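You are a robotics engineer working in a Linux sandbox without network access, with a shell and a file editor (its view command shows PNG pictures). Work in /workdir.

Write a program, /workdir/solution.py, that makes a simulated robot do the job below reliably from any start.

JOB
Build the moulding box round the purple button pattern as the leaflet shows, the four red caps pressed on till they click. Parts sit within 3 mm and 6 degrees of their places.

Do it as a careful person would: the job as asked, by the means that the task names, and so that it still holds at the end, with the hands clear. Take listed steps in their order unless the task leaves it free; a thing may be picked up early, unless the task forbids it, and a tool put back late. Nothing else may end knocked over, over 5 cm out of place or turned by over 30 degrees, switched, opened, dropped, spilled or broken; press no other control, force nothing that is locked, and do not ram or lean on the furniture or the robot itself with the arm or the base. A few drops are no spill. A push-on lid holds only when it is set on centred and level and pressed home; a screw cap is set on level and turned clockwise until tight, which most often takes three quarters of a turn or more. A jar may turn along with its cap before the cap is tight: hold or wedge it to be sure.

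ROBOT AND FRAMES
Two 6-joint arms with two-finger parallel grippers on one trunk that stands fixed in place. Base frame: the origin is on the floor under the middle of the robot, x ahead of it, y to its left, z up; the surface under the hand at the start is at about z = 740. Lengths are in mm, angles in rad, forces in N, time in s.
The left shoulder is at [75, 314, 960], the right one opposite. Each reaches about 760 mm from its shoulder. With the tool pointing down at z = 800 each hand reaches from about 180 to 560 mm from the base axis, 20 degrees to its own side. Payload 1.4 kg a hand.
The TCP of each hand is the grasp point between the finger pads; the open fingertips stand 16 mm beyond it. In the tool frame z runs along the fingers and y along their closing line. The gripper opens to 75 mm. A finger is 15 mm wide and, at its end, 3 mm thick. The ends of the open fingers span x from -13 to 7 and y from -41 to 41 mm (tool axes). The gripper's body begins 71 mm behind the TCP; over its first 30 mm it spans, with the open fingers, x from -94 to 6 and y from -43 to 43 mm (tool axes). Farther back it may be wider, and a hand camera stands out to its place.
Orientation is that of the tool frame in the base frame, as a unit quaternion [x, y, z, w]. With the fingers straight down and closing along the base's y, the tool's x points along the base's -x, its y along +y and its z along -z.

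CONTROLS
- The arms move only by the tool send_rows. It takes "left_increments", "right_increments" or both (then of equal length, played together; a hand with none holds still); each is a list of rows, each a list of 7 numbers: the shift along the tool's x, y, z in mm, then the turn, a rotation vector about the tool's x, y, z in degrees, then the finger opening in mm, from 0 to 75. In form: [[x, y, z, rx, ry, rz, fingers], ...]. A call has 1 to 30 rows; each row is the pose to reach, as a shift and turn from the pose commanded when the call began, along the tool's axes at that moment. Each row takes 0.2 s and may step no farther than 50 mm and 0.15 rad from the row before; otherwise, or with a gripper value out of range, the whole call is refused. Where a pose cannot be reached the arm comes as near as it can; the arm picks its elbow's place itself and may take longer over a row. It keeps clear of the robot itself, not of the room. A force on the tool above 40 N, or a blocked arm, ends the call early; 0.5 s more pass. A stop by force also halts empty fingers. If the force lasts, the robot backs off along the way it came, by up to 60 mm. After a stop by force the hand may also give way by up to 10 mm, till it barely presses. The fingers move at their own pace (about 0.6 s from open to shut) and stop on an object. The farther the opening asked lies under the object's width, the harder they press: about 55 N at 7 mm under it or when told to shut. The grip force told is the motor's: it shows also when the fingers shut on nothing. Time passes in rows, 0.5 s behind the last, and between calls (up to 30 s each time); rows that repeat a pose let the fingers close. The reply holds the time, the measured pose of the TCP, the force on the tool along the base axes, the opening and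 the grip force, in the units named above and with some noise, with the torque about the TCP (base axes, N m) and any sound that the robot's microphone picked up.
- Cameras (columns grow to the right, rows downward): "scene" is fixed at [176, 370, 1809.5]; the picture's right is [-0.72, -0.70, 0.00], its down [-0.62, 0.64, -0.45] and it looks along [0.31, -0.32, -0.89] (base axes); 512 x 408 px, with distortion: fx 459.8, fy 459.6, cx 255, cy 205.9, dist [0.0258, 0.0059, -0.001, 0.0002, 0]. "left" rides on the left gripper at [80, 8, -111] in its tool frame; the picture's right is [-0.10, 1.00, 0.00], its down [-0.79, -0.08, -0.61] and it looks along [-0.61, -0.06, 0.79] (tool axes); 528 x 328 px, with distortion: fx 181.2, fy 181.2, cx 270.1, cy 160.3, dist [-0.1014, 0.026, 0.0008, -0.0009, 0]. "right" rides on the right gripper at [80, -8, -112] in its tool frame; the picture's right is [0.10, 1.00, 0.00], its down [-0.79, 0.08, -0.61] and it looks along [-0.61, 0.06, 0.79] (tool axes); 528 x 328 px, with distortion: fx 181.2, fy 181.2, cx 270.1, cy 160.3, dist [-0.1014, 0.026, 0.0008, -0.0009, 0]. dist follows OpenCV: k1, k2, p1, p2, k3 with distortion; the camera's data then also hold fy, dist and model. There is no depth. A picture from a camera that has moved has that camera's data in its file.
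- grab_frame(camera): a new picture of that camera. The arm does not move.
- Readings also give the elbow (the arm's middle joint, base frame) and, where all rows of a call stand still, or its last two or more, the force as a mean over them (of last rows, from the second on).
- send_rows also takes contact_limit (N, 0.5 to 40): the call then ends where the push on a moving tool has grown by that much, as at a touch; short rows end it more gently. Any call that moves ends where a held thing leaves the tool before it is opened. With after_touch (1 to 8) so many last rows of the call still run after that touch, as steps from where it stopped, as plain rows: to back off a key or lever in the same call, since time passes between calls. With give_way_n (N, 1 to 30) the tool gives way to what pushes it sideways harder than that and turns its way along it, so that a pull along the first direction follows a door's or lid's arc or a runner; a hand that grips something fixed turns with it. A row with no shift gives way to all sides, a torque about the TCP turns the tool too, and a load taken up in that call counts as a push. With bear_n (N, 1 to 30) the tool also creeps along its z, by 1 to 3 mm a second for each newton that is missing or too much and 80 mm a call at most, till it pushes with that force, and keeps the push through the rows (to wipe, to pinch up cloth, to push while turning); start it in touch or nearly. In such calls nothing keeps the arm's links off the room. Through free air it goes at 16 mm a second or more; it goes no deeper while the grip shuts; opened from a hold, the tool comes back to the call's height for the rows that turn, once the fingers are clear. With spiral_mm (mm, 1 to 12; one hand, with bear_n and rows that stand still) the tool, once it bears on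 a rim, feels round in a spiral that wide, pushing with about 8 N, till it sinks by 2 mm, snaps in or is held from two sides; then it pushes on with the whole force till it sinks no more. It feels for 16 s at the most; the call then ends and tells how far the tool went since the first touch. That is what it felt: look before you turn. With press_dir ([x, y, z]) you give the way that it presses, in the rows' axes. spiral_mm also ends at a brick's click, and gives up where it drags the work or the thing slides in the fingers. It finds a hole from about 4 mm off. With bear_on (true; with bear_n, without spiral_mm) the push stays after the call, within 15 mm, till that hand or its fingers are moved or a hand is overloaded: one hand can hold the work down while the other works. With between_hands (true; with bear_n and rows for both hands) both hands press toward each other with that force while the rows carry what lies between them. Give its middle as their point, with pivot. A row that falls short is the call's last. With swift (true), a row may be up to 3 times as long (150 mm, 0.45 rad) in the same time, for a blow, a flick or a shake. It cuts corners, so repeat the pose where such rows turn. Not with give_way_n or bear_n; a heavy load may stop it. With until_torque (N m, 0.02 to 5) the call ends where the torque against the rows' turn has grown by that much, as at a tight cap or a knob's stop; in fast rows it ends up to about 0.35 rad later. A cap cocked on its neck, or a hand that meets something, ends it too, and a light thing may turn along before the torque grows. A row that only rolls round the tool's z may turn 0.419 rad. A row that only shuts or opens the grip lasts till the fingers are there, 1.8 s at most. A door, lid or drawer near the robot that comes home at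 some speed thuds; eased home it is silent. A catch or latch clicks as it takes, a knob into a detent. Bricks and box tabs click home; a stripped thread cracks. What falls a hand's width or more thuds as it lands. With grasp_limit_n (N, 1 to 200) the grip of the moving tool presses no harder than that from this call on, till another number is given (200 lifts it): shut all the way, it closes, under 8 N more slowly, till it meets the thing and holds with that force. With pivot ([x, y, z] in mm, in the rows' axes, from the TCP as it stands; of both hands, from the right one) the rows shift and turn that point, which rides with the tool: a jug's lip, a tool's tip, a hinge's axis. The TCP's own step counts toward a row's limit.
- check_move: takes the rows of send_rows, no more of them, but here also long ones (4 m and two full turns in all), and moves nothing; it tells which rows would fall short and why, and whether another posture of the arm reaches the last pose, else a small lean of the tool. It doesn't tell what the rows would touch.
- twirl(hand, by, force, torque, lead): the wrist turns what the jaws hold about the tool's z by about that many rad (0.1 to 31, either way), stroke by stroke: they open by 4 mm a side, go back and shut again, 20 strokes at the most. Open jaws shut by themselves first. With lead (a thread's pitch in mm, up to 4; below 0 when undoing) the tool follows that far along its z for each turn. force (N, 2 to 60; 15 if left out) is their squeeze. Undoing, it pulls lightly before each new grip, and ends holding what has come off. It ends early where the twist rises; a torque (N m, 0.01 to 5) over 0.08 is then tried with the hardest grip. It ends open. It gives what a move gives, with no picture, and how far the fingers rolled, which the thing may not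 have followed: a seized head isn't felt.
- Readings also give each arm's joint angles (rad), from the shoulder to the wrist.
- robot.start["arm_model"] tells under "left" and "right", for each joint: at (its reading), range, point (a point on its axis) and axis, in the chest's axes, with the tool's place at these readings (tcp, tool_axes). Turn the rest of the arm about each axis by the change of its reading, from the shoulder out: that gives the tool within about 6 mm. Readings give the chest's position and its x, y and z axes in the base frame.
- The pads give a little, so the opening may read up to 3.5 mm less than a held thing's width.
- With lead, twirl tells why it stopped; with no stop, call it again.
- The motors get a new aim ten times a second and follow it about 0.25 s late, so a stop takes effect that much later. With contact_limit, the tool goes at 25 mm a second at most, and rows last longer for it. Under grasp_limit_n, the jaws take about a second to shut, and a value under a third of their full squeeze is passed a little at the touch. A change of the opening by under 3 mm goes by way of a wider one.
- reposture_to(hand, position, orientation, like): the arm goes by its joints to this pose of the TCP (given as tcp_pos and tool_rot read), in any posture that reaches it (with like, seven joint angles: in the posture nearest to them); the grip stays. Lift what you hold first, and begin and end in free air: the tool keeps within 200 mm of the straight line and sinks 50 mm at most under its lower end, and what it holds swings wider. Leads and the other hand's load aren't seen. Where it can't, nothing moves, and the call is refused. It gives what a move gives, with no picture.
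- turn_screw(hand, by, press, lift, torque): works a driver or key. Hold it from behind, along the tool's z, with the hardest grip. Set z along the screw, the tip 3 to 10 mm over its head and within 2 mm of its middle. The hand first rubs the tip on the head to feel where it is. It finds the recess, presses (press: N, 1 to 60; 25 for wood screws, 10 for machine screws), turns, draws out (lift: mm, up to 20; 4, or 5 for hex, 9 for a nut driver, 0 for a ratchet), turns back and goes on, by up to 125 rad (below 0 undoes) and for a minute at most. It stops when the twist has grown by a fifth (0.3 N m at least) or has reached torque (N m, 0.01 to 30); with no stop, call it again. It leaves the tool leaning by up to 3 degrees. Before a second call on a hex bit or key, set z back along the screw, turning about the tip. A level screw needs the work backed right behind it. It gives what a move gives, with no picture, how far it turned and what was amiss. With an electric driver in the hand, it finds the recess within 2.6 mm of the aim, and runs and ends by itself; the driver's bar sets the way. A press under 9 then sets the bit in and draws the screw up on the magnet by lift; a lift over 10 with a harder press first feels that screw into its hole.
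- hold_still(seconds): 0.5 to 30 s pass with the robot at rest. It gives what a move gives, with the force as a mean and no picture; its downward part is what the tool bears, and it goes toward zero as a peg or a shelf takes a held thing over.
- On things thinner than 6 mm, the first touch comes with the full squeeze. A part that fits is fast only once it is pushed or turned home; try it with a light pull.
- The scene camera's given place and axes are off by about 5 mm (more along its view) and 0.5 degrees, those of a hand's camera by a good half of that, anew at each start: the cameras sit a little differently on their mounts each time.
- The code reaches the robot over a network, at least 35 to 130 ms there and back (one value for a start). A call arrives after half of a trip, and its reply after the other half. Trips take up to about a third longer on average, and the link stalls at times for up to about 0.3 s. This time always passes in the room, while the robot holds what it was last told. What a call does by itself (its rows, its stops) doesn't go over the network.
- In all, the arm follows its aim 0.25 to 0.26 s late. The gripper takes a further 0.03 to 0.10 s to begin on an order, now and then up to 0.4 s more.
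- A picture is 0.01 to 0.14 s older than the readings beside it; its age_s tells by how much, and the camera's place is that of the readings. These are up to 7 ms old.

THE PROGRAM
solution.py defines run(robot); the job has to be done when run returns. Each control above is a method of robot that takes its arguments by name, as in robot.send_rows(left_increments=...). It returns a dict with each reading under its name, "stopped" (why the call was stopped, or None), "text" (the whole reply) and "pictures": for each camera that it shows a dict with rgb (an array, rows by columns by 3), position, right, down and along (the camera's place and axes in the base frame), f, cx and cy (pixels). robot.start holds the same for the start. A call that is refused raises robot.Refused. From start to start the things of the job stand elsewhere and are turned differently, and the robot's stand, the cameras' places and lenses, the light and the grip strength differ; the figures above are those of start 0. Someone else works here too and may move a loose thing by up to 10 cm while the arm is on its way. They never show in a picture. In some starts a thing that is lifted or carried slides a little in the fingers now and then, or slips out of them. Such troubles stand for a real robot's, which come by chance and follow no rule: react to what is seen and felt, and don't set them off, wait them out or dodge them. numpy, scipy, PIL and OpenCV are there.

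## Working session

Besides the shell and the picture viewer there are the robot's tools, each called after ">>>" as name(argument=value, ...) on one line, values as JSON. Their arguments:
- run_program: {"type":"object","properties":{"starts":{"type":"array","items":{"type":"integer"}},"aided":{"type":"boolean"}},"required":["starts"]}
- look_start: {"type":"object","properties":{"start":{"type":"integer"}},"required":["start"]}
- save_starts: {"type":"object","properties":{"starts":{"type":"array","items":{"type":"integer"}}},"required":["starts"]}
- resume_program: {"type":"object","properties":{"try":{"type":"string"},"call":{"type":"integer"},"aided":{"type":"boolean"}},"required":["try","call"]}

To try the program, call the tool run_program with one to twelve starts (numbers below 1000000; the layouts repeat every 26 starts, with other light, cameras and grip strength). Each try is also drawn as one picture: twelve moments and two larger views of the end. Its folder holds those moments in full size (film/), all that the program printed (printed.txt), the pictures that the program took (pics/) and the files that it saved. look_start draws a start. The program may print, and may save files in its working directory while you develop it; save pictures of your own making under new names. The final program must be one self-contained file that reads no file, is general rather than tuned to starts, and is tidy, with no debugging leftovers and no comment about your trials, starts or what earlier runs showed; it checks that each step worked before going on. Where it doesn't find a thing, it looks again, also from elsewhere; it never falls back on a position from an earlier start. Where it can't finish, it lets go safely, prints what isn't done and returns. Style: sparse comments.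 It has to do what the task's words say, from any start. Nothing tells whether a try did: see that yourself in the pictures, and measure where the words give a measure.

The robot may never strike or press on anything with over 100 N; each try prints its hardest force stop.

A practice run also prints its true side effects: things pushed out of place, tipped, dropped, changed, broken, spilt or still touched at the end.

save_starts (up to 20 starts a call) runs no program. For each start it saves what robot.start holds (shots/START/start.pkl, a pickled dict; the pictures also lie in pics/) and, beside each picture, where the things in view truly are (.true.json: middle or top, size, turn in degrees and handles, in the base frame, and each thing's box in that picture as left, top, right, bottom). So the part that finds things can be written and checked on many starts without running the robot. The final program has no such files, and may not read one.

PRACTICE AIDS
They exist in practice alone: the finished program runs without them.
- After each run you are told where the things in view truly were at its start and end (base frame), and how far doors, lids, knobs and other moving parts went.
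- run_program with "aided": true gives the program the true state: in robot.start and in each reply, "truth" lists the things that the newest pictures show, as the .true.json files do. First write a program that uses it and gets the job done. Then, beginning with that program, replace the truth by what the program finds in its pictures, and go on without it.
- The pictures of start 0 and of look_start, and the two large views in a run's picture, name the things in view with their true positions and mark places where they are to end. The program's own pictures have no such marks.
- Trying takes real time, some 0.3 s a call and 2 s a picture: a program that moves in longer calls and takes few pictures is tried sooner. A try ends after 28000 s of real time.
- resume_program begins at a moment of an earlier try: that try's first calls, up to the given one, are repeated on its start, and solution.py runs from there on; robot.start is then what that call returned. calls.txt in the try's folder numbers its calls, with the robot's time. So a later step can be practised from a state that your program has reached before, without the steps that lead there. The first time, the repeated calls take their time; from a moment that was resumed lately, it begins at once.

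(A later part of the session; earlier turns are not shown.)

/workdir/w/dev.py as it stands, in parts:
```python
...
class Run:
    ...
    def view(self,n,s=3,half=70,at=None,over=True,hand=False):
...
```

View /workdir/runs/045_start298/film.png

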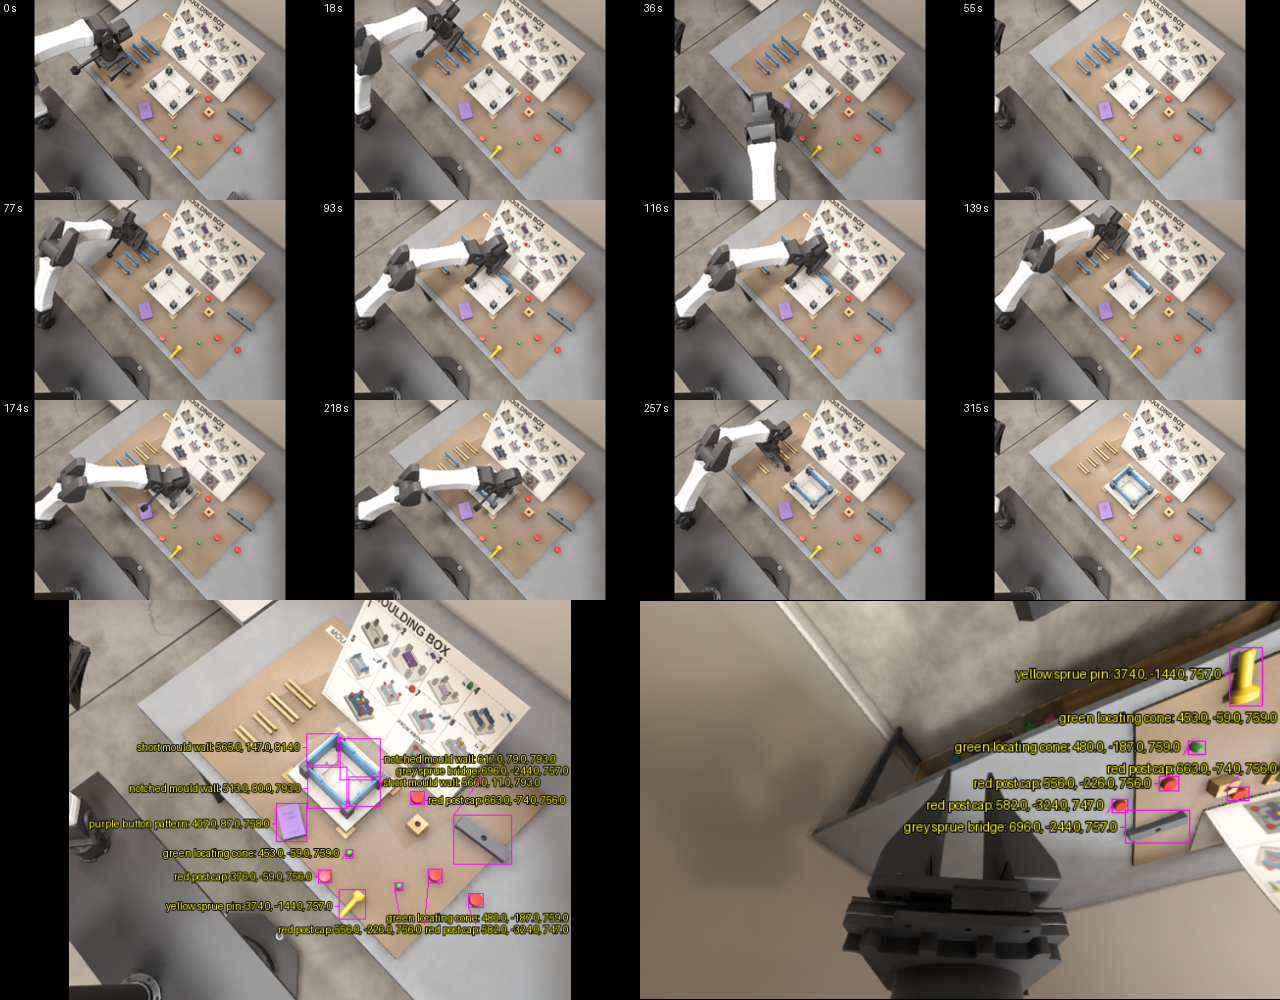

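```bash
cd /workdir; ls -la runs/045_start298; cat src/x_log.py; cat src/3_kit.py
```

```text
total 58128
drwxr-xr-x   2 agent agent     4096 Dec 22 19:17 .
drwxr-xr-x 243 agent agent    12288 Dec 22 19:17 ..
-rw-r--r--   1 agent agent     5405 Jan  1  1970 calls.txt
-rw-r--r--   1 agent agent  1458736 Jan  1  1970 film.png
-rw-r--r--   1 agent agent 36220701 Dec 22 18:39 log.pkl
-rw-r--r--   1 agent agent       80 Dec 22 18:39 printed.txt
-rw-r--r--   1 agent agent   140175 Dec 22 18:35 solution.py
-rw-r--r--   1 agent agent  4326842 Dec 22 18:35 state_0_35.pkl
-rw-r--r--   1 agent agent  4326429 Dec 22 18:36 state_1_105.pkl
-rw-r--r--   1 agent agent  4324869 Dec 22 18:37 state_2_152.pkl
-rw-r--r--   1 agent agent  4323605 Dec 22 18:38 state_3_194.pkl
-rw-r--r--   1 agent agent  4322045 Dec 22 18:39 state_4_246.pkl
-rw-r--r--   1 agent agent    28108 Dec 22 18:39 trace.txt


import pickle, time, traceback
np.set_printoptions(precision=2, suppress=True, linewidth=220)
class Tap:
    """Development only: records every call."""
    def __init__(self, robot):
        self.inner, self.start, self.Refused, self.log, self.calls = robot, robot.start, robot.Refused, [('start', {}, robot.start)], 0
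        self.file = open('trace.txt', 'w'); self.t = 0; self.truth = robot.start.get('truth'); self.kept = {}
    def __getattr__(self, name):
        if name.startswith('__'): raise AttributeError(name)
        def call(**kw):
            if self.calls > BUDGET: raise KeyboardInterrupt('budget')
            r = getattr(self.inner, name)(**kw); self.log.append((name, kw, r)); self.calls += 1
            self.t = r.get('time_s', self.t)
            if name == 'grab_frame': self.truth = r.get('truth')
            extra = [l for l in r['text'].split('\n') if not l.startswith(('left_', 'right_', 'left joints', 'right joints', 'time_s', 'chest', 'truth', 'stops so far')) and name != 'grab_frame']
            if extra: note('TEXT', ' | '.join(extra)[:400])
            return r
        return call
    def __reduce__(self): return (str, ('tap',))
TAP = None; BUDGET = 1300
def note(*a):
    if TAP: print(f'[{TAP.calls} {TAP.t:.0f}s]', *[f'{x:.2f}' if isinstance(x, float) else x for x in a], file=TAP.file, flush=True)
def keep(picture, arm, bench):
    if TAP: TAP.kept[TAP.calls] = dict(pose=picture.pose, side=arm and arm.side, tool=arm and picture.pose @ inverse(arm.mount), opening=arm and arm.opening, q=arm and arm.q, balance=arm and arm.balance,
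        held=arm and arm.held and (arm.held.kind.name, arm.in_hand), parts=[(p.kind.name, p.pose, p.seat is not None) for p in bench.parts])
def logged(f):
    def run(robot):
        global TAP
        TAP = Tap(robot)
        try: f(TAP)
        except BaseException:
            note(traceback.format_exc()); print(traceback.format_exc()[-600:])
        finally:
            pickle.dump((TAP.log, TAP.kept), open('log.pkl', 'wb')); print('cpu', round(time.process_time()), 'calls', TAP.calls)
    return run
def deg(v): return np.asarray(v) * [1, 1, 1, 57.3, 57.3, 57.3]
def _picture(data, balance, state):
    p = Picture.__new__(Picture); p.raw = np.float32(data); p.rebalance(balance); vars(p).update(state); return p
Picture.__reduce__ = lambda p: (_picture, (np.uint8(p.raw), p.rgb.sum((0, 1)) / p.raw.sum((0, 1)), {k: v for k, v in vars(p).items() if k not in ('raw', 'rgb', 'features', 'warm', 'tint')}))
def _kind(name): return KINDS[name]
class _P(pickle.Pickler):
    def persistent_id(self, o): return 'robot' if isinstance(o, Tap) else ('kind', o.name) if isinstance(o, Kind) else ('cls', o.__name__) if (isinstance(o, type) or o is _picture) and globals().get(o.__name__) is o else ('cls', 'BOARD') if o is BOARD else ('cls', 'BASE') if o is BASE else ('shape', [k.name for k in KINDS.values() if k.shape is o][0]) if isinstance(o, Shape) and any(k.shape is o for k in KINDS.values()) else None
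class _U(pickle.Unpickler):
    def persistent_load(self, i): return TAP if i == 'robot' else KINDS[i[1]] if i[0] == 'kind' else KINDS[i[1]].shape if i[0] == 'shape' else globals()[i[1]]
def checkpoint(job):
    fixture, job.bench.fixture = job.bench.fixture, None; k = sum(p.seat is not None for p in job.bench.parts)
    with open(f'state_{k}_{TAP.calls}.pkl', 'wb') as f: _P(f).dump(job)
    job.bench.fixture = fixture
def restore(path):
    job = _U(open(path, 'rb')).load(); job.bench.fixture = Ground([Body(BOARD), Body(BASE)])
    if TAP: TAP.calls = int(path.split('_')[-1][:-4]); open(f'first_{TAP.calls}', 'w')
    return job


# ---------------------------------------------------------------- the kit
# All places are in the base's frame: its middle at board level, x toward the leaflet, y toward the wall racks.

BENCH_LEVEL, TABLE, PLATE, POCKET, POST, STUD, WALL, NOTCH = 748.5, -8.5, 20.0, 15.3, 68.0, 6.8, 47.5, 40.7
POSTS = [(52, 68), (52, -68), (-52, 68), (-52, -68)]
PEGS = [(0, 54), (0, -54)]
RACKS, RACK_Y, RAIL = {"short wall": (-90, -30), "notched wall": (30, 90)}, 245, 11.8
RAILS = [(-90, 34.8), (-30, 34.8), (30, 49.9), (90, 49.9)]
RELIEF = [[(-29, -11), (-29, 11), (-9, 0)]] + [[(x, -11), (x, 11), (x + 7, 11), (x + 7, -11)] for x in (8, 20)]
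PINCH, TIP_CORNERS = np.array([0, 0, 9.0]), np.array([(5.7, 0, 15.3), (-6, 0, 15.3)])
PAD = np.array([(x, 0, z) for z in range(-21, 16, 3) for x in range(-15, 6, 2) if x > 0.93 * z - 20.5])
QUARTERS = list(itertools.product((-1, 1), (-1, 1)))


def board_shape():
    solids = [box((-199.6, 329.1), (-369.3, 369.3), (TABLE, 0), "board"),
              box((-230, 700), (-800, 800), (-40, TABLE), "table", marked=False),
              box((27.1, 62.9), (-217.9, -182.1), (0, 25.9), "wood"),
              Solid([(x + d, y, z) for x, z in ((132.2, 6.2), (283.1, 268.4)) for y in (-209.7, 209.7) for d in (0, 2)],
                    "paper")]
    for s, t in QUARTERS:
        solids.append(box((s * 85.9, s * 95.4), (t * 75.8, t * 110.4), (0, 7.85), "wood"))
        solids.append(box((s * 60.8, s * 95.4), (t * 100.8, t * 110.4), (0, 7.85), "wood"))
    for (x, half), s in itertools.product(RAILS, (-1, 1)):
        solids.append(box((x + s * 3.7, x + s * 11.3), (RACK_Y - half, RACK_Y + half), (0, RAIL), "wood"))
    return Shape(solids)


def base_shape():
    def peg(x, y, z):
        return lathe([(3, z), (3, z + STUD - 1.5), (1.8, z + STUD)], "steel", (x, y, 0), 8, marked=False)

    long, wide, half, slot = 99.87, 84.85, 11.87, 3.5
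    solids = [box((-wide, wide), (-long, long), (0, POCKET), "plate")] + [peg(x, y, PLATE) for x, y in PEGS]
    for s in (-1, 1):
        solids.append(box((s * 27.8, s * wide), (-long, long), (0, PLATE), "plate"))
        solids.append(box((-wide, wide), (s * 40.8, s * long), (0, PLATE), "plate"))
    for x, y in POSTS:
        solids.append(peg(x, y, POST))
        for along_x, along_y in (((-4.9, half),) * 2, ((slot, half), (-half, half)), ((-half, half), (slot, half)),
                                 ((-half, -slot),) * 2):
            solids.append(box(x + np.sign(x) * np.array(along_x), y + np.sign(y) * np.array(along_y),
                              (PLATE, POST), "post"))
    return Shape(solids)


def finger_solids(width):
    slices = [(15.3, 3.0, -6, -0.2), (-8.8, 7.0, -28.3, 0.7), (-50, 24, -60, 2.2), (-62, 27, -94, 2.2)]
    return [Solid([(x, s * (width / 2 + y), z) for z, outer, back, inner in slices[i:i + 2]
                   for x in (5.7, back) for y in (inner, outer)], "finger", marked=i < 2)
            for i in range(3) for s in (-1, 1)]


HALO = Shape([lathe([(19, 0), (19, 76)], "yellow")])  # a standing pin tips at the least touch
PALM = box((-94, 8), (-50, 50), (-170, -62), "finger", marked=False)
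HAND_CAMERA = [box((66, 102), (-24, 24), (-134, -96), "finger", 8, False),
               box((8, 80), (-12, 12), (-165, -112), "finger", 4, False)]


@functools.lru_cache(None)
def hand_shape(half_millimetres):
    return Shape(finger_solids(half_millimetres / 2) + [PALM])


@functools.lru_cache(None)
def hand_points(width):
    """Points on the hand, with the room that each should keep."""
    spacings = [4, 4, 9, 9, 18, 18, 25, 12, 20]
    heels = [(x, s * (width / 2 + y), 0.42 * x - 14.5) for x in range(-94, -54, 6) for y in (1, 8, 15, 22) for s in (-1, 1)]
    points = np.vstack([s.skin(d) for s, d in zip(finger_solids(width) + [PALM] + HAND_CAMERA, spacings)] + [heels])
    return points, np.interp(-points[:, 2], [0, 60], [1.0, 5.0])


def leanings(axis, step):
    """Orientations of the tool all round a closing line."""
    z = Y if axis[2] else -Z
    return [turn(y, lean) @ np.array([np.cross(y, z), y, z]).T for lean in range(-180, 180, step) for y in (axis, -axis)]


Grasps = collections.namedtuple("Grasps", "poses widths costs slants")


class Kind:
    """A sort of part. Its frame stands in the middle of its foot, with x along its length.

    grips: (centre, closing axis, width, degrees that the jaws may be aslant, cost). A centre off the middle plane is
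    for a wall that lies on that face, and tells where the fingertips' lowest corner goes.
    entry: the height from which it is let into its seat. lets: (height, roll, pitch, cost) at which it may be let go.
    """

    def __init__(self, name, solids, middle, spins, rests, grips, entry, lets):
        self.name, self.shape, self.middle = name, Shape(solids), np.array([0, 0, middle])
        self.grips, self.entry = grips, entry
        self.colour = STUFF[solids[0].stuff]
        self.radius = np.linalg.norm(self.shape.corners - self.middle, axis=1).max()
        self.round = spins > 2
        self.points = np.vstack([s.skin(min(6, self.radius / 4)) for s in solids if s.marked]
                                + [self.shape.corners] * (name in RACKS))
        self.spins = np.array([frame(R=turn(Z, a)) for a in np.arange(spins) * 360 / spins])
        self.rests = [np.eye(3)] + [turn(axis, degrees) for axis, degrees in rests]
        self.lets = np.unique(np.vstack([np.array([(0, 0, 0, 0)] + lets) * [1, s, s, 1] for s in (-1, 1)]), axis=0)

    def admits(self, grasp, width):
        """Whether the opened hand keeps clear of the part."""
        points, room = hand_points(round(width + 6))
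        return all((self.shape.clearance(apply(grasp, points[some]), 8) > room[some]).all()
                   for some in (slice(0, None, 9), slice(None)))

    def padded(self, grasp, width, slack=0.0):
        """How many points of the pad that has fewer lie on the part."""
        pads = np.vstack([PAD + s * (width / 2 - 1) * Y for s in (-1, 1)])
        return (self.shape.clearance(apply(grasp, pads), 9) < slack).reshape(2, -1).sum(1).min()

    def grasps(self):
        """The tool poses, in the part's frame, that the grips allow."""
        rows = []
        for centre, axis, width, slant, cost in self.grips:
            face = np.sign(centre[1]) * Y
            for R in leanings(axis, 6):
                pose = frame(centre, R) @ frame(-TIP_CORNERS[np.argmax(TIP_CORNERS @ (face @ R))] if face.any() else -PINCH)
                if (not face.any() or face @ R[:, 2] > 0.55) and self.admits(pose, width):
                    rows.append((pose, width, cost, slant))
        return Grasps(*map(np.array, zip(*rows)))

    def spare_grasps(self):
        """Tool poses all over the part, for when it has fallen awkwardly."""
        rows = []
        for solid, axis in itertools.product(self.shape.solids, [Y] if self.round else [X, Y, Z]):
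            size = np.ptp(solid.corners, axis=0)
            width = size @ axis
            if width > 60 or not solid.marked or STUFF[solid.stuff] != self.colour:
                continue
            steps = [np.linspace(-s / 2, s / 2, 1 + (s > 0) * (2 + int(s / 20))) for s in size * (1 - axis)]
            for spot, R, depth in itertools.product(itertools.product(*steps), leanings(axis, 15), (1, 7)):
                pose = frame(solid.centre + spot, R) @ frame(depth * Z - TIP_CORNERS.mean(0))
                hold, pinch = self.padded(pose, width), apply(pose, PINCH)
                if hold > 3 and not (self.round and abs(pinch[0]) > 4.5) and self.admits(pose, width):
                    play = sum(3 * (self.padded(pose @ frame(-back * Z), width) > 3) for back in (3, 6, 9))
                    slant = np.clip(math.degrees(2 * play / width), 2, 20)
                    rows.append((pose, width, 3 + 30 / hold + norm(pinch - self.middle) / 20, slant))
        return Grasps(*map(np.array, zip(*rows)))


def kit():
    over, sides = (X, 180), [(X, 90), (X, -90)]
    relief = [Solid([(x, y, z) for x, y in ring for z in (16, 18)], "purple", False) for ring in RELIEF]
    thick, faces, ears = (-2.87, 2.87), (-1.3, 1.3), (-39.25, 39.25)
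    wall_lets, pitches = [(8, 0, 0, 0.6), (16, 0, 0, 1), (16, 2, 0, 1.6), (24, 2, 0, 3)], [(0, 0, 5, 1), (0, 0, 10, 3)]
    kinds = [
        Kind("pattern", [box((-39.95, 39.95), (-26.95, 26.95), (0, 16), "purple", 0.7)] + relief, 8, 1, [over] + sides,
             [((x, 0, z), Y, 54, 10, abs(x) / 30 + (z > 14) * 0.3) for x in (-24, -12, 0, 12, 24) for z in (14, 16)],
             PLATE - POCKET, [(0, 4, 0, 0.7), (0, 8, 0, 2), (0, 12, 0, 4)]),
        Kind("cone", [lathe([(7.87, 0), (7.87, 12.6), (5.25, 19.25), (4.4, 19.9)], "green")], 10, 36, [sides[0], over],
             [((x, 0, z), Y, 16, 12, cost)
              for x, z, cost in ((0, 8, 0.5), (0, 11, 0), (0, 13, 0.3), (0, 15, 1), (0, 17, 2), (3.5, 9, 2))],
             STUD, pitches + [(2.5, 0, 0, 1), (2.5, 0, 5, 2)]),
        Kind("notched wall", [box((-62.5, 62.5), thick, (0, NOTCH), "blue", 0.6)]
             + [box((s * 15.9, s * 62.5), thick, (0, WALL), "blue", 0.6) for s in (-1, 1)], 23, 2, sides + [over],
             [((x, 0, z), Y, 6, 18, abs(x) / 40 + (z > 30) * 0.2) for x in (-24, -12, 0, 12, 24) for z in (29, 36)]
             + [((x, 0, z), X, 46.5, 3, 1.2 + (z - 50) / 2) for x in ears for z in (48.7, 50, 50.7)]
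             + [((x, y, z), X, 46.5, 2, z - 40) for x in ears for y in faces for z in (45, 46.7, 48.3)]
             + [((x, y, WALL / 2), Z, WALL, 2, 2) for x in (-30, 30) for y in faces],
             POST - PLATE, wall_lets),
        Kind("short wall", [box((-46.4, 46.4), thick, (0, WALL), "blue", 0.7)], 23.7, 2, [sides[0], (Y, 90)],
             [((x, 0, z), Y, 6, 18, abs(x) / 40 + (z - 36) / 20) for x in range(-30, 31, 10) for z in (36, 43)]
             + [((x, y, WALL / 2), Z, WALL, 2, 2) for x in (-30, -10, 10, 30) for y in faces],
             POST - PLATE, wall_lets),
        Kind("cap", [lathe([(13.8, 0), (13.8, 12.9), (12.8, 13.9)], "red")], 7, 36, [over, sides[0]],
             [((0, 0, z), Y, 28, 12, cost) for z, cost in ((3, 1), (7, 0.6), (11, 0), (12.5, 0.4))], STUD, pitches),
        Kind("bridge", [box((-66.2, 66.2), (-15, 15), (4, 20.4), "grey")]
             + [box((s * 57.1, s * 66.2), (-15, 15), (0, 20.4), "grey") for s in (-1, 1)]
             + [lathe([(6.8, 3.9), (6.8, 20.5)], "hole", facets=16)], 12, 2, sides + [over],
             [((x, 0, z), Y, 30, 24, abs(x) / 30 + (z - 14) / 10) for x in (-30, -15, 0, 15, 30) for z in (14, 18)],
             WALL - NOTCH, [(0, 5, 0, 1), (0, 10, 0, 3)]),
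        Kind("pin", [lathe([(3.95, 0), (5.75, 3), (5.75, 51)], "yellow", facets=16),
                     lathe([(5.75, 50.5), (12.7, 58.2), (12.7, 70.8), (12, 71.5)], "yellow")], 52, 36, [sides[0], over],
             [((0, 0, z), Y, 26, 12, cost) for z, cost in ((66, 0), (68, 0.3))], 45, [(10, 0, 0, 0.5), (20, 0, 0, 1)]),
    ]
    return {kind.name: kind for kind in kinds}


BOARD, BASE, KINDS = board_shape(), base_shape(), kit()
```

```bash
cd /workdir; cat src/4_vision.py | sed -n 120,376p
```

```text
                ends.append(apply(b.pose, lines))
                body.append(np.full(len(lines), i))
                pitch.append(np.clip(b.shape.radii[owner] / 50, 0.6, 2.5) * spacing)
        ends, body, pitch = map(np.concatenate, (ends, body, pitch))
        line, share = self.spread(picture, ends, pitch)
        points = ends[line, 0] + (ends[line, 1] - ends[line, 0]) * share[:, None]
        uv = picture.pixels(points)
        keep = picture.inside(uv) & (np.linalg.norm(points - eye, axis=1) > 50)
        keep[keep] = cast(eye, unit(points[keep] - eye), bodies)[0] > np.linalg.norm(points[keep] - eye, axis=1) - 0.6
        line, self.points, self.uv = line[keep], points[keep], uv[keep]
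        self.body = body[line]
        self.slopes = picture.slopes(self.points)
        self.tangent = unit(np.einsum("nij,nj->ni", self.slopes, ends[line, 1] - ends[line, 0]))
        self.normal = self.tangent[:, ::-1] * [1, -1]
        self.describe(picture, bodies)

    @staticmethod
    def spread(picture, ends, pitch):
        """Shares along the lines that lie about evenly spaced in the picture."""
        cuts = np.ceil(np.linalg.norm(ends[:, 1] - ends[:, 0], axis=1) / 25).astype(int)
        line = np.repeat(np.arange(len(ends)), cuts)
        start = (np.arange(len(line)) - np.repeat(np.cumsum(cuts) - cuts, cuts)) / cuts[line]
        a, b = (picture.pixels(ends[line, 0] + (ends[line, 1] - ends[line, 0]) * s[:, None])
                for s in (start, start + 1 / cuts[line]))
        shown = picture.inside(a, -60) & picture.inside(b, -60)
        length = np.where(shown, np.linalg.norm(b - a, axis=1) / pitch[line], 0)
        total = np.cumsum(length)
        marks = np.arange(0.5, total[-1], 1.0) if len(total) else np.zeros(0)
        piece = np.searchsorted(total, marks)
        return line[piece], start[piece] + (1 - (total[piece] - marks) / length[piece]) / cuts[line[piece]]

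    def describe(self, picture, bodies):
        probes = self.uv[:, None] + self.normal[:, None] * np.array([-0.5, 0.5, -1.8, 1.8])[:, None]
        rays = picture.rays(probes.reshape(-1, 2))
        _, body, stuff, normal = cast(picture.pose[:3, 3], rays, bodies)
        red, purple, blue, plate = (stuff == STUFF.index(name) for name in ("red", "purple", "blue", "plate"))
        facing = -(normal * rays).sum(1)
        glare, mirroring, on_plate, sheen = np.reshape([red & (normal[:, 2] > 0.5) & (rays[:, 2] > -0.27),
                                                        purple & (np.abs(normal[:, 2]) < 0.3) & (facing < 0.45),
                                                        plate, blue & (facing < 0.3)], (4, -1, 4))
        glossy = glare.any(1) | mirroring[:, 2:].any(1) & on_plate.any(1)
        self.may_fade = sheen[:, :2].any(1)  # a wall seen at a flat angle mirrors what lies behind it
        shade = np.where(stuff == STUFF.index("paper"), 1, 0.58 + 0.42 * np.clip(normal[:, 2], -0.4, 1))
        look = features(PALETTE[stuff] * shade[:, None]).reshape(-1, 4, 3)
        body, stuff = body.reshape(-1, 4), stuff.reshape(-1, 4)
        self.step = look[:, 1] - look[:, 0]
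        self.contrast = np.linalg.norm(self.step, axis=1)
        plain = np.linalg.norm(look[:, 2:] - look[:, :2], axis=2).max(1) < 0.5 * self.contrast
        on_hand = (stuff[:, :2] == STUFF.index("finger")).all(1)
        certain = (body[:, :2] >= 0).all(1) | (np.linalg.norm(self.step[:, 1:], axis=1) > 0.8)
        self.select(plain & (self.contrast > 0.25) & certain & ~on_hand & ~glossy)

    def select(self, keep):
        for name, value in list(vars(self).items()):
            setattr(self, name, value[keep])

    def motion(self, about):
        """Change of each pixel as the point is nudged about a centre: n x 2 x 6."""
        arm = self.points - about
        return np.concatenate([self.slopes, np.cross(arm[:, None], self.slopes)], -1)

    def across(self, picture, offsets):
        """The picture's colours along each normal."""
        line = self.uv[:, None] + self.normal[:, None] * offsets[:, None]
        return sum(sample(picture.rgb, line + t * self.tangent[:, None]) for t in (-0.7, 0, 0.7)) / 3

    def supported(self, picture):
        """Which points lie on some edge of the picture; glossy faces take on any colour."""
        look = features(self.across(picture, np.arange(-2.5, 2.6, 0.5)))
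        rise = np.linalg.norm(look[:, 4:] - look[:, :-4], axis=2)
        return rise[:, 1:-1].max(1) > np.maximum(rise[:, [0, -1]].max(1), 0.12)

    def find(self, picture, reach):
        """Offsets along the normals to the picture's edges, and whether there is one."""
        s = np.arange(-reach - 2.5, reach + 2.6, 0.5)
        rgb = self.across(picture, s)
        look = features(rgb)
        rise = (look[:, 4:] - look[:, :-4]) @ (self.step / self.contrast[:, None] ** 2)[:, :, None]
        rise = rise[:, 3:-3, 0]
        score = np.minimum(rise, 0.6 + 0.1 * rise) * np.exp(-0.5 * (s[5:-5] / (1.2 * reach)) ** 2)
        rows, k = np.arange(len(rgb)), score.argmax(1)
        found = rise[rows, k] > 0.22
        window = rgb[rows[:, None], k[:, None] + np.arange(11)]
        change = window[:, 8:10].mean(1) - window[:, 1:3].mean(1)
        change -= 0.5 * change.mean(1, keepdims=True)
        slope = np.einsum("nkc,nc->nk", window[:, 2:] - window[:, :-2], unit(change))
        slope = np.maximum(slope - 0.35 * slope[:, 2:7].max(1, keepdims=True), 0) + 1e-9
        bloom = 0.35 * np.clip(look[rows, k + 9, 0] - look[rows, k + 1, 0], -1.6, 1.6)
        return s[k + 5] + slope @ np.arange(-2, 2.1, 0.5) / slope.sum(1) + bloom, found


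def search(picture, edges, about, spread, blurs, hidden, tries=400):
    """The nudge of the edges, within the given covariance, that lays them best on the picture."""
    some = RNG.permutation(len(edges.uv))[:320]
    arm, normal = (edges.points[some] - about).astype(np.float32), edges.normal[some].astype(np.float32)
    step = (edges.step[some] / edges.contrast[some, None] ** 2).astype(np.float32)
    root, view = np.linalg.cholesky(spread + 1e-12 * np.eye(6)), picture.pose[:3, :3]
    draws = RNG.normal(size=(3 * tries, 6))
    draws[0] = 0
    for blur in blurs:
        image = cv2.GaussianBlur(picture.features, (0, 0), blur * 0.7)
        image[hidden] = np.nan
        nudges = draws @ root.T
        R = (view.T @ Rotation.from_rotvec(nudges[:, 3:]).as_matrix()).astype(np.float32)
        t = ((about + nudges[:, :3] - picture.pose[:3, 3]) @ view).astype(np.float32)
        local = arm @ R.transpose(0, 2, 1) + t[:, None]
        uv = picture.bend(local[..., :2] / np.maximum(local[..., 2:], 10)) * np.float32(picture.focal)
        uv += np.float32(picture.centre)
        rise = ((sample(image, uv + normal * blur) - sample(image, uv - normal * blur)) * step).sum(-1)
        rise = np.where(picture.inside(uv, 1) & np.isfinite(rise), np.clip(rise, -0.2, 0.7), 0.12)
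        score = rise.mean(1) - 0.002 * (draws ** 2).sum(1)
        elite = draws[np.argsort(-score)[:tries // 20]]
        jitter = np.cov(elite.T) * 0.5 + 0.002 * np.eye(6)
        parents = elite[(RNG.random(tries) ** 2 * len(elite)).astype(int)]
        draws = np.vstack([elite[:5], parents + RNG.multivariate_normal(np.zeros(6), jitter, tries)])
    return root @ elite[0]


def robust_step(design, offsets, found, information, pull, scale, noise=0.8):
    """Robust least squares with a prior that pulls the step toward pull."""
    step = np.zeros(design.shape[1])
    for width in (2 * scale, 1.4 * scale, scale, scale):
        weight = found / (1 + ((offsets - design @ step) / width) ** 2) ** 2 / noise ** 2
        total = design.T @ (design * weight[:, None]) + information
        step = np.linalg.solve(total, design.T @ (weight * offsets) + information @ pull)
    return step, total, offsets - design @ step


class Fit:
    """The motion that lays bodies' edges on pictures. Each view is (picture, moving bodies, still bodies)."""

    def __init__(self, views, about, spread, reaches=(3, 2), searches=()):
        self.views, self.about, self.nudge, self.spread = views, about, np.zeros(6), spread
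        self.quality, self.closeness, self.count, self.agreeing = 0.0, 0.0, 0, [np.zeros(0, bool)] * len(views)
        for k, blurs in enumerate(searches):
            picture = views[-1][0]
            edges = self.edges(*views[-1], 4)
            if len(edges.uv) >= 12:
                hidden = cv2.dilate(np.uint8(picture.stuff(picture.robot) >= 0), np.ones((7, 7))) > 0
                self.advance(search(picture, edges, about + self.nudge[:3], spread / 8 ** k, blurs, hidden))
        for reach in reaches:
            rows = [self.rows(view, reach) for view in views]
            design, offsets, found = (np.concatenate(column) for column in zip(*rows))
            if len(offsets) < 8:
                return
            step, total, rest = robust_step(design, offsets, found, np.linalg.inv(spread), -self.nudge, 0.4 * reach)
            self.advance(step)
            agreeing = found & (np.abs(rest) < 1)
            self.spread, self.count, self.quality = np.linalg.inv(total), len(offsets), float(agreeing.mean())
            self.closeness = float(np.mean(found * np.exp(-(rest / 0.7) ** 2)))
            self.agreeing = np.split(agreeing, np.cumsum([len(row[1]) for row in rows])[:-1])

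    @property
    def motion(self):
        return pivoted(self.about, self.nudge)

    @property
    def shares(self):
        """For each view, the share of its points that agree with the fit."""
        return [float(points.mean()) if len(points) >= 12 else 0.0 for points in self.agreeing]

    def outline(self):
        """The edge points in the last view, and which of them lie on some edge of its picture."""
        edges = self.edges(*self.views[-1], 2)
        return edges, edges.supported(self.views[-1][0]) if len(edges.uv) >= 12 else np.zeros(len(edges.uv), bool)

    @property
    def support(self):
        return float(self.outline[1].sum() / max(len(self.outline[1]), 1))

    def refutes(self, other):
        """Whether the picture clearly bears out this fit and not the other, where their outlines differ."""
        (edges, supported), (other_edges, other_supported) = self.outline, other.outline
        far = np.linalg.norm(edges.uv[:, None] - other_edges.uv, axis=2) > 2.2
        mine, others = supported[far.all(1)], other_supported[far.all(0) & ~other_edges.may_fade]
        note('  refutes', len(mine), mine.mean() if len(mine) else 0., len(others), others.mean() if len(others) else 0.)  #dbg
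        return min(len(mine), len(others)) >= 10 and mine.mean() > max(others.mean() + 0.35, 0.6)

    def advance(self, step):
        self.nudge = np.r_[self.nudge[:3] + step[:3], rotvec(rotation(step[3:]) @ rotation(self.nudge[3:]))]

    def edges(self, picture, moving, still, spacing):
        return Edges(picture, [body.moved(self.motion) for body in moving] + still, spacing)

    def rows(self, view, reach):
        edges = self.edges(*view, 3 if len(view[1]) > 1 else 2)
        if not len(edges.uv):
            return np.zeros((0, 6)), np.zeros(0), np.zeros(0, bool)
        design = np.einsum("ni,nij->nj", edges.normal, edges.motion(self.about + self.nudge[:3]))
        return design, *edges.find(view[0], reach)


def relief_evidence(picture, pose):
    """How much better each edge of the pattern's relief shows at this pose than turned end for end."""
    ends = np.array([(a, b) for ring in RELIEF for a, b in zip(ring, ring[1:] + ring[:1]) if math.dist(a, b) > 10], float)
    lines = ends[:, :1] + (ends[:, 1:] - ends[:, :1]) * np.linspace(0.15, 0.85, 9)[:, None]
    offsets, normals = np.linspace(-2.5, 2.5, 9), unit(ends[:, 1] - ends[:, 0])[:, ::-1] * [1, -1]
    flat = lines[:, :, None] + normals[:, None, None] * offsets[:, None]
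    contrasts, shown, eye = [], True, picture.pose[:3, 3]
    for sign in (1, -1):
        points = apply(pose, np.concatenate([sign * flat, 17 + 0 * flat[..., :1]], -1))
        middles = points[:, :, 4].reshape(-1, 3)
        clear = np.isinf(cast(eye, unit(middles - eye), picture.robot)[0]) & picture.inside(picture.pixels(middles))
        shown &= clear.reshape(len(ends), -1).mean(1) > 0.7
        light = np.median(sample(picture.features, picture.pixels(points))[..., 0], axis=1)
        contrasts.append(np.sqrt(np.ptp(light - np.outer(light @ offsets, offsets) / (2 * offsets @ offsets), axis=1)))
    return (contrasts[0] - contrasts[1])[shown]


class Patch:
    """The piece of a picture round a place, as evidence for or against a part's silhouette there."""

    CELLS = 72

    def __init__(self, picture, kind, place, others):
        self.picture, self.kind = picture, kind
        eye, middle = picture.pose[:3, 3], picture.pixels(place)
        half = min(np.linalg.norm(picture.slopes(place), 2) * (1.3 * kind.radius + 14), 260)
        self.corner, self.step = middle - half, 2 * half / self.CELLS
        uv = self.corner + self.step * np.stack(np.meshgrid(*[np.arange(self.CELLS)] * 2), -1)
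        rays = picture.rays(uv.reshape(-1, 2))
        depth, body, stuff, _ = cast(eye, rays, others + picture.robot)
        height = eye[2] + rays[:, 2] * np.minimum(depth, 1e4)
        hidden = (depth < norm(place - eye)) & (height > max(place[2] - kind.middle[2] + 2, 2))
        stuff = np.where(body < 0, -1, stuff).reshape(uv.shape[:2])
        vote = 2 * sample(picture.coloured(kind.colour), uv) - 1
        alike = made_of(stuff, kind.colour, "paper")
        if kind.colour == "grey":
            alike |= (stuff < 0) | made_of(stuff, "post", "steel", "plate", "finger", "table")
        doubtful = cv2.dilate(np.uint8(alike), np.ones((3, 3))) > 0
        vote[doubtful] = np.minimum(vote[doubtful], 0)
        for name, darker in (("table", 0.08), ("plate", 0.15), ("paper", 0.2)) if kind.colour == "grey" else ():
            light, pale = sample(picture.features, uv)[..., 0], made_of(stuff, name)
            if pale.any():
                dip = cv2.morphologyEx(np.where(pale, light, np.median(light[pale])), cv2.MORPH_BLACKHAT, np.ones((19, 19)))
                vote[pale] += np.clip((dip[pale] - darker) * 6, -0.5, 0.3)
        vote[(hidden.reshape(vote.shape) & (vote < 0)) | ~picture.inside(uv, 0)] = 0
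        self.vote = np.float32(vote)

    def silhouettes(self, poses):
        outlines = [np.int32(16 * np.clip((self.picture.pixels(placed(poses, s.corners)) - self.corner) / self.step,
                                          -500, 500)) for s in self.kind.shape.solids if s.marked]
        for hulls in zip(*outlines):
            canvas = np.zeros(self.vote.shape, np.uint8)
            for hull in hulls:
                cv2.fillConvexPoly(canvas, cv2.convexHull(hull), 1, cv2.LINE_8, 4)
            yield canvas

    def scores(self, poses):
        return np.array([np.vdot(self.vote, canvas) for canvas in self.silhouettes(poses)])

    def tally(self, pose):
        """Shares of the silhouette that speak for the part and, its blurred rim aside, against it."""
        inside = next(self.silhouettes(pose[None])) > 0
        votes = np.array([self.vote[inside], -cv2.dilate(self.vote, np.ones((3, 3)))[inside]])
        return np.maximum(votes, 0).sum(1) / max(inside.sum(), 1)
```

```bash
cd /workdir; cat w/gs2.py; cat w/dev.py | head -70; cat src/7_cell.py
```

```text
__name__='x'; exec(open('/workdir/w/gs.py').read())
for name,n0,n in (('040_start186',421,429),('040_start186',421,427),('044_start520',243,245),('044_start520',256,259),('041_start269',None,540),('042_start285',None,512),('034_start164',None,106),('039_start194',None,472)):
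    R=Run(name)
    if n0 is None: n0=max(m for m,k in R.kept.items() if m<n)
    if not R.kept[n0]['held']: print(name,'no anchor'); continue
    kind=KINDS[R.kept[n0]['held'][0]]; a=R.kept[n0]['held'][1]
    print(name,n,kind.name,np.array([err(trial(R,n,a).anchor,a,kind) for _ in range(12)]).round(0))
import pickle, sys, time, glob, json, os
sys.path.insert(0,'/workdir/w')
for f in sorted(glob.glob('/workdir/src/[1-9x]*_*.py'), key=lambda f: f.replace('x_log', '8x')):
    if '/ex' not in f: exec(compile(open(f).read(),f,'exec'))
np.set_printoptions(precision=2,suppress=True,linewidth=200)
def shots(run):
    L=pickle.load(open(f'/workdir/runs/{run}/log.pkl','rb')); out=[]
    K={h:Kinematics(L[0]['arm_model'][h],L[0]['chest position']) for h in SIDES}
    mount={h:inverse(K[h].pose(K[h].joints_of(L[0],h)))@Picture(L[0]['pictures'][h]).read for h in SIDES}
    for r in L:
        if 'time_s' in r: last=r
        for c,d in r['pictures'].items():
            p=Picture(d); p.cam=c; p.reply=last; p.tag=r['tag']; p.truth=r.get('truth'); p.data=d
            if c!='scene': p.width=last[c+'_width']; p.mount=mount[c]; p.kin=K[c]; p.q=K[c].joints_of(last,c); p.qc=r.get('qc',{}).get(c)
            out.append(p)
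    return out
def overlay(p,bodies,s=3,at=None,half=60,gamma=0.8,flip=True):
    E=Edges(p,bodies,2); off,ok=E.find(p,2)
    im=cv2.resize((255*(np.clip(p.raw,0,255)/255)**gamma).astype(np.uint8)[:,:,::-1],None,fx=s,fy=s,interpolation=cv2.INTER_CUBIC)
    for i,(u,t) in enumerate(zip(E.uv,E.tangent)):
        c=(0,255,0) if ok[i] and abs(off[i])<0.7 else (0,0,255)
        a,b=((u+0.5+k*0.5*t)*s-0.5 for k in (-1,1))
        cv2.line(im,tuple(int(v*16) for v in a),tuple(int(v*16) for v in b),c,1,cv2.LINE_AA,4)
    if at is not None: im=cv2.getRectSubPix(im,(2*half*s,2*half*s),tuple(float(round(v)) for v in p.pixels(np.array(at,float))*s))
    return im[::-1,::-1].copy() if flip and p.size[0]>520 else im
from mont import mont
LAY=pickle.load(open('/workdir/w/layouts.pkl','rb'))
def origin_of(th): return np.array(min([t['centre'] for t in th if 'notched' in t['name']]))-[30,245,24]
def kind_of(name):
    n=name.split()
    return KINDS.get(n[-1]) or (KINDS[n[0]+' wall'] if n[-1]=='wall' else None)
def true_parts(i):
    th=LAY[i%26]; b=origin_of(th); out=[]
    for t in th:
        k=kind_of(t['name'])
        if k is None: continue
        c=np.array(t['centre'])-b; R=turn(Z,t['yaw']+(90 if k.name=='bridge' else 0)); h=k.shape.corners[:,2].max()/2
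        if t['tilt']>50: R=turn(Z,40*i)@turn(X,90)
        elif t['tilt']>10: R=turn(X if abs(c[1])>360 else -Y,t['tilt'])
        p=Part(k,frame(c,R)@frame((0,0,-h))); p.tilt=t['tilt']; out.append(p)
    return b,out
class Run:
    def __init__(self,name):
        self.log,self.kept=pickle.load(open(f'/workdir/runs/{name}/log.pkl','rb')); self.name=name
        self.first=0
        for f in glob.glob(f'/workdir/runs/{name}/first_*'): self.first=int(f.split('_')[-1])
    def pic(self,n):
        k=self.kept.get(n); r=self.log[n-self.first][2]; d=list(r['pictures'].values())[0]
        if k is None: return Picture(d)
        p=Picture(d,k['balance'] if k['balance'] is not None else (1,1,1)); p.pose=k['pose']; p.k=k; p.truth=r.get('truth')
        if k['side']:
            p.tool=k.get('true_tool',k['tool']); p.robot=[Body(hand_shape(round(2*k['opening'])),p.tool)]
            p.held=k['held'] and Body(KINDS[k['held'][0]].shape,p.tool@k['held'][1],True)
        else: p.held=None
        p.parts=[Body(KINDS[n].shape,T,True) for n,T,s in k['parts'] if T is not None]
        p.names=[n for n,T,s in k['parts'] if T is not None]
        return p
    def view(self,n,s=3,half=70,at=None,over=True,hand=False):
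        p=self.pic(n)
        if n not in self.kept: return cv2.resize(np.uint8(p.raw)[:,:,::-1],None,fx=s,fy=s)
        B=[Body(BOARD,marked=True),Body(BASE,marked=True)]+p.parts+[Body(b.shape,b.pose,hand) for b in p.robot]+([p.held] if p.held else [])
        if at is None and half: at=apply(p.tool,[0,0,22])
        if over: im=overlay(p,B,s,at,half)
        else:
            im=cv2.resize((255*(np.clip(p.raw,0,255)/255)**0.8).astype(np.uint8)[:,:,::-1],None,fx=s,fy=s,interpolation=cv2.INTER_CUBIC)
            if at is not None: im=cv2.getRectSubPix(im,(2*half*s,2*half*s),tuple(float(round(v)) for v in p.pixels(np.array(at,float))*s))
            im=im[::-1,::-1].copy() if p.size[0]>520 else im
        cv2.putText(im,str(n),(4,16),0,0.6,(0,255,255),2); return im


# ---------------------------------------------------------------- looking round

class Cell:
    """The robot at its bench."""

    SURVEY = {"left": [(-20, 40), (30, 245), (-150, 130), (-120, 310)],
              "right": [(-20, -40), (70, -290), (-150, -120), (-130, -330)]}

    def __init__(self, robot):
        self.robot, self.bench = robot, Bench()
        self.arms = [Arm(robot, side) for side in SIDES]
        self.oriented, self.scene_pose = False, None

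    def other(self, arm):
        return self.arms[arm is self.arms[0]]

    def home(self, arm):
        """A posture beside the bench, out of the other arm's and the scene camera's way."""
        sign = 1 if arm.side == "left" else -1
        return arm.kin.solve(frame((215, sign * 520, 975), tool_down(sign * 35)))

    def park(self, arm):
        if norm(arm.q - self.home(arm)) > 0.15:
            arm.travel(arm.tool(self.home(arm)), self.bench.ground())
        arm.synced = False  # a stop of the other arm would reset this one's command too

    def move(self, arm, pose, width=None):
        self.park(self.other(arm))
        return arm.travel(pose, self.bench.ground(), width)

    def scene(self):
        return Picture(self.robot.grab_frame(camera="scene")["pictures"]["scene"])

    def overview(self):
        """A picture from the scene camera, fitted to the bench; None while the arms have always hidden too much of it."""
        picture = self.scene()
        picture.robot = [body for arm in self.arms for body in arm.bodies(True)]
        for arm in self.arms:
            if self.scene_pose is None:
                picture.pose = arm.calibration.stand @ picture.read
                fit = self.bench.register(picture, spread_of(8, 1.5))
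                note('scene', fit.quality, fit.count)  #dbg
                if fit.quality > 0.75 and fit.count > 100:
                    self.scene_pose = inverse(fit.motion) @ picture.pose
        if self.scene_pose is None:
            return None
        picture.pose = self.scene_pose
        picture.rebalance(self.bench.white_balance(picture, np.ones(3)))
        return picture

    def orient(self):
        """Find the base in the scene camera's picture, else in the hands'."""
        for arm in self.arms:
            arm.follow(np.linspace(arm.q, self.home(arm), 10)[1:])
            arm.repose(self.home(arm))
        scene = self.scene()
        for picture in itertools.chain([scene], map(self.glance, self.arms)):
            picture.pose = inverse(find_base(picture)) @ picture.read
            swivel = np.r_[np.cross(Z, picture.pose[:3, 3]), Z] * 0.05
            spread = spread_of((10, 10, 6), 0.5 if picture is scene else 4) + np.outer(swivel, swivel)
            fit = self.bench.register(picture, spread)
            if fit.quality > 0.45:
                break
        else:
            raise Trouble("the base was not found")
        for arm in self.arms:
            arm.calibration.stand = inverse(fit.motion) @ picture.pose @ inverse(picture.read)
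        self.oriented = True

    def glance(self, arm):
        """A hand camera's picture of the bench from high up, before anything is known."""
        sign = 1 if arm.side == "left" else -1
        arm.follow(np.linspace(arm.q, arm.kin.solve(frame((400, sign * 190, 1030), tool_down(-sign * 15, 30))), 16)[1:])
        return arm.shoot()

    def look(self, arm, touching=False):
        """A picture from the hand, fitted to the bench. With the hand free it also improves the arm's calibration."""
        picture = arm.shoot()
        picture.pose, spread = arm.calibration.expect(arm.q, arm.way)
        picture.robot = arm.bodies()
        at_base = over_base(arm.tool()[:3, 3], 5) and arm.tool()[2, 3] < 180
        fit = self.bench.register(picture, spread + touching * spread_of(1.2, 0.5), at_base)
        picture.fitted = fit.quality > 0.55 and fit.count > 30
        if not picture.fitted:
            note('  unfitted', fit.quality, fit.count)  #dbg
            fit = self.bench.register(picture, spread + spread_of(4, 1.5))
            picture.fitted = fit.quality > 0.65 and fit.count > 50
            arm.calibration.spread[-6:, -6:] += spread_of(4, 1.5) * (picture.fitted and not touching)
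        if picture.fitted:
            correction = inverse(fit.motion)
            if not touching:
                arm.calibration.update(gap(correction @ picture.pose, picture.pose), fit.spread)
            picture.pose, picture.robot = correction @ picture.pose, [body.moved(correction) for body in picture.robot]
            arm.balance = self.bench.white_balance(picture, arm.balance)
            picture.rebalance(arm.balance)
        picture.tool = picture.pose @ inverse(arm.mount)
        note('look', arm.side, 'q', fit.quality, fit.count, deg(fit.nudge), 'sd', deg(np.sqrt(fit.spread.diagonal()))); keep(picture, arm, self.bench)  #dbg
        return picture

    def vantage(self, arm, target, distance, part, unlike):
        """A pose from which the hand's camera sees the target past the fingers, and not as some earlier pictures did."""
        ground, shoulder = self.bench.ground(), apply(arm.calibration.stand, arm.kin.base)
        choices = np.array(list(itertools.product(range(-60, 61, 20), range(-10, 51, 10), range(-90, 91, 45), (1, 1.25, 1.6))))
        sight = unit([-0.33, 0, 0.94])
        poses = np.array([frame(target, tool_down(heading(target - shoulder) + off, lean, roll))
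                          @ frame(-arm.mount[:3, 3] - sight * distance * far) for off, lean, roll, far in choices])
        slack = arm.kin.slack(arm.rough_joints(poses))
        points = placed(poses, arm.points())
        room = ground.clearance(points).min(1)
        cost = np.abs(choices - [0, 10, 0, 1]) @ [0.01, 0.02, 0.025, 2] + np.maximum(0.3 - slack, 0) * 10 + (24 - room) / 4
        cost += 100 * ((slack < 0.12) | (room < 12) | (apply(inverse(arm.calibration.stand), points)[..., 0].min(1) < 120))
        eyes = (poses @ arm.mount)[:, :3, 3]
        line = target + (eyes - target)[:, None] * np.linspace(0.05, 0.6, 40)[:, None]
        cost += 12 * np.clip(1 - self.bench.ground(part).clearance(line).min(1) / 5, 0, 1)
        for picture in unlike:
            cost += 4 * np.maximum(unit(eyes - target) @ unit(picture.pose[:3, 3] - target) - 0.8, 0) / 0.2
        return poses[cost.argmin()] if cost.min() < 100 else None

    def view(self, arm, target, distance, part=None, width=None, unlike=()):
        """A fitted picture of a place, or None."""
        pose = self.vantage(arm, np.array(target, float), distance, part, unlike)
        if pose is None:
            return None
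        self.move(arm, pose, width)
        picture = self.look(arm)
        return picture if picture.fitted else None

    def survey(self):
        """Calibrate both arms and find the loose parts."""
        pictures = []
        for arm in self.arms:
            for target, width in zip(self.SURVEY[arm.side], (75, 40, 8, 24)):
                picture = self.view(arm, (*target, 10), 300, width=width)
                if picture:
                    arm.fit_fingers(picture, self.bench.bodies())
                    pictures.append(picture)
        self.park(self.arms[1])
        walls = self.bench.standing()
        self.bench.discover(pictures + [self.overview()])
        for wall in walls:
            self.bench.identify(wall, [wall.pose], pictures)

    def nearest_first(self, place):
        return sorted(self.arms, key=lambda arm: norm(apply(arm.calibration.stand, arm.kin.base) - place))

    def study(self, part):
        """Look closely at a part from two sides, to learn how it lies."""
        pictures, distance = [], 150 + part.kind.radius
        note('STUDY', part.kind.name, part.middle)  #dbg
        for arm, farther in itertools.product(self.nearest_first(part.middle), (0, 0, 70)):
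            if len(pictures) < 2:
                pictures += filter(None, [self.view(arm, part.middle, distance + farther, part, 75, pictures)])
        if pictures:
            self.bench.reconsider(part, pictures)
        part.sure = part.pose is not None

    def views(self, place=None):
        """Pictures of a place, then of the whole bench from above and from ever nearer."""
        for arm in () if place is None else self.nearest_first(place):
            yield self.view(arm, np.r_[place[:2] + RNG.normal(size=2) * 8, 10], 200, width=75)
        for arm in self.arms:
            self.park(arm)
        yield self.overview()
        for distance, arm in itertools.product((280, 220, 180), self.arms):
            for target in self.SURVEY[arm.side]:
                yield self.view(arm, np.r_[target + RNG.normal(size=2) * 40, 10], distance, width=75)

    def search(self, part, place=None):
        """Look for a missing part until it shows, and bears a close look."""
        for picture in self.views(place):
            self.bench.discover([picture])
            if part.pose is not None:
                self.study(part)
            if part.pose is not None:
                return
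```

```bash
cd /workdir; export OMP_NUM_THREADS=1; cat w/mont.py; python3 - <<'EOF'
exec(open('/workdir/w/dev.py').read())
R=Run('045_start298')
ims=[R.view(n,s=2,half=130,over=o) for n in (232,241,246) for o in (False,True)]
cv2.imwrite('/workdir/w/a.png',np.vstack([np.hstack(ims[0::2]),np.hstack(ims[1::2])]))
for n in (194,205,229,232,235,238,241,246):
    print(n,[(t['name'],t['centre'],t['yaw'],t.get('tilt')) for t in R.log[n][2]['truth'] if 'wall' in t['name']])
EOF
```

```text
import sys, cv2, numpy as np, glob, os
def mont(files, out, cols=3, scale=1.0, rot=True):
    ims=[]
    for f in files:
        im=cv2.imread(f) if isinstance(f,str) else f
        if rot and isinstance(f,str) and 'scene' not in f: im=im[::-1,::-1].copy()
        im=cv2.resize(im,None,fx=scale,fy=scale,interpolation=cv2.INTER_CUBIC)
        if isinstance(f,str): cv2.putText(im,os.path.basename(f)[:-4],(5,18),0,0.6,(0,255,255),2)
        ims.append(im)
    H=max(i.shape[0] for i in ims); W=max(i.shape[1] for i in ims)
    ims=[np.pad(i,((0,H-i.shape[0]),(0,W-i.shape[1]),(0,0))) for i in ims]
    while len(ims)%cols: ims.append(np.zeros_like(ims[0]))
    cv2.imwrite(out,np.vstack([np.hstack(ims[r:r+cols]) for r in range(0,len(ims),cols)]))
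if __name__=='__main__':
    mont(sys.argv[4:],sys.argv[1],int(sys.argv[2]),float(sys.argv[3]))
194 [('notched mould wall', [617.0, 79.0, 793.0], -90.0, 0), ('short mould wall', [566.0, 11.0, 793.0], 0.0, 0), ('notched mould wall', [513.0, 80.0, 793.0], -90.0, 0), ('short mould wall', [535.0, 325.0, 773.0], -90.0, 0)]
205 [('notched mould wall', [617.0, 79.0, 793.0], -90.0, 0), ('short mould wall', [566.0, 11.0, 793.0], 0.0, 0), ('notched mould wall', [513.0, 80.0, 793.0], -90.0, 0), ('short mould wall', [535.0, 325.0, 800.0], -90.0, 0)]
229 [('notched mould wall', [617.0, 79.0, 793.0], -90.0, 0), ('short mould wall', [566.0, 11.0, 793.0], 0.0, 0), ('notched mould wall', [513.0, 80.0, 793.0], -90.0, 0), ('short mould wall', [568.0, 147.0, 844.0], -179.0, 4)]
232 [('notched mould wall', [617.0, 79.0, 793.0], -90.0, 0), ('short mould wall', [566.0, 11.0, 793.0], 0.0, 0), ('notched mould wall', [513.0, 80.0, 793.0], -90.0, 0), ('short mould wall', [564.0, 147.0, 829.0], -180.0, 3)]
235 [('notched mould wall', [617.0, 79.0, 793.0], -90.0, 0), ('short mould wall', [566.0, 11.0, 793.0], 0.0, 0), ('notched mould wall', [513.0, 80.0, 793.0], -90.0, 0), ('short mould wall', [565.0, 147.0, 816.0], -180.0, 4)]
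238 [('notched mould wall', [617.0, 79.0, 793.0], -90.0, 0), ('short mould wall', [566.0, 11.0, 793.0], 0.0, 0), ('notched mould wall', [513.0, 80.0, 793.0], -90.0, 0), ('short mould wall', [565.0, 147.0, 815.0], -180.0, 4)]
241 [('notched mould wall', [617.0, 79.0, 793.0], -90.0, 0), ('short mould wall', [566.0, 11.0, 793.0], 0.0, 0), ('notched mould wall', [513.0, 80.0, 793.0], -90.0, 0), ('short mould wall', [565.0, 147.0, 815.0], -180.0, 3)]
246 [('notched mould wall', [617.0, 79.0, 793.0], -90.0, 0), ('short mould wall', [566.0, 11.0, 793.0], 0.0, 0), ('notched mould wall', [513.0, 80.0, 793.0], -90.0, 0), ('short mould wall', [565.0, 147.0, 814.0], -180.0, 3)]
```

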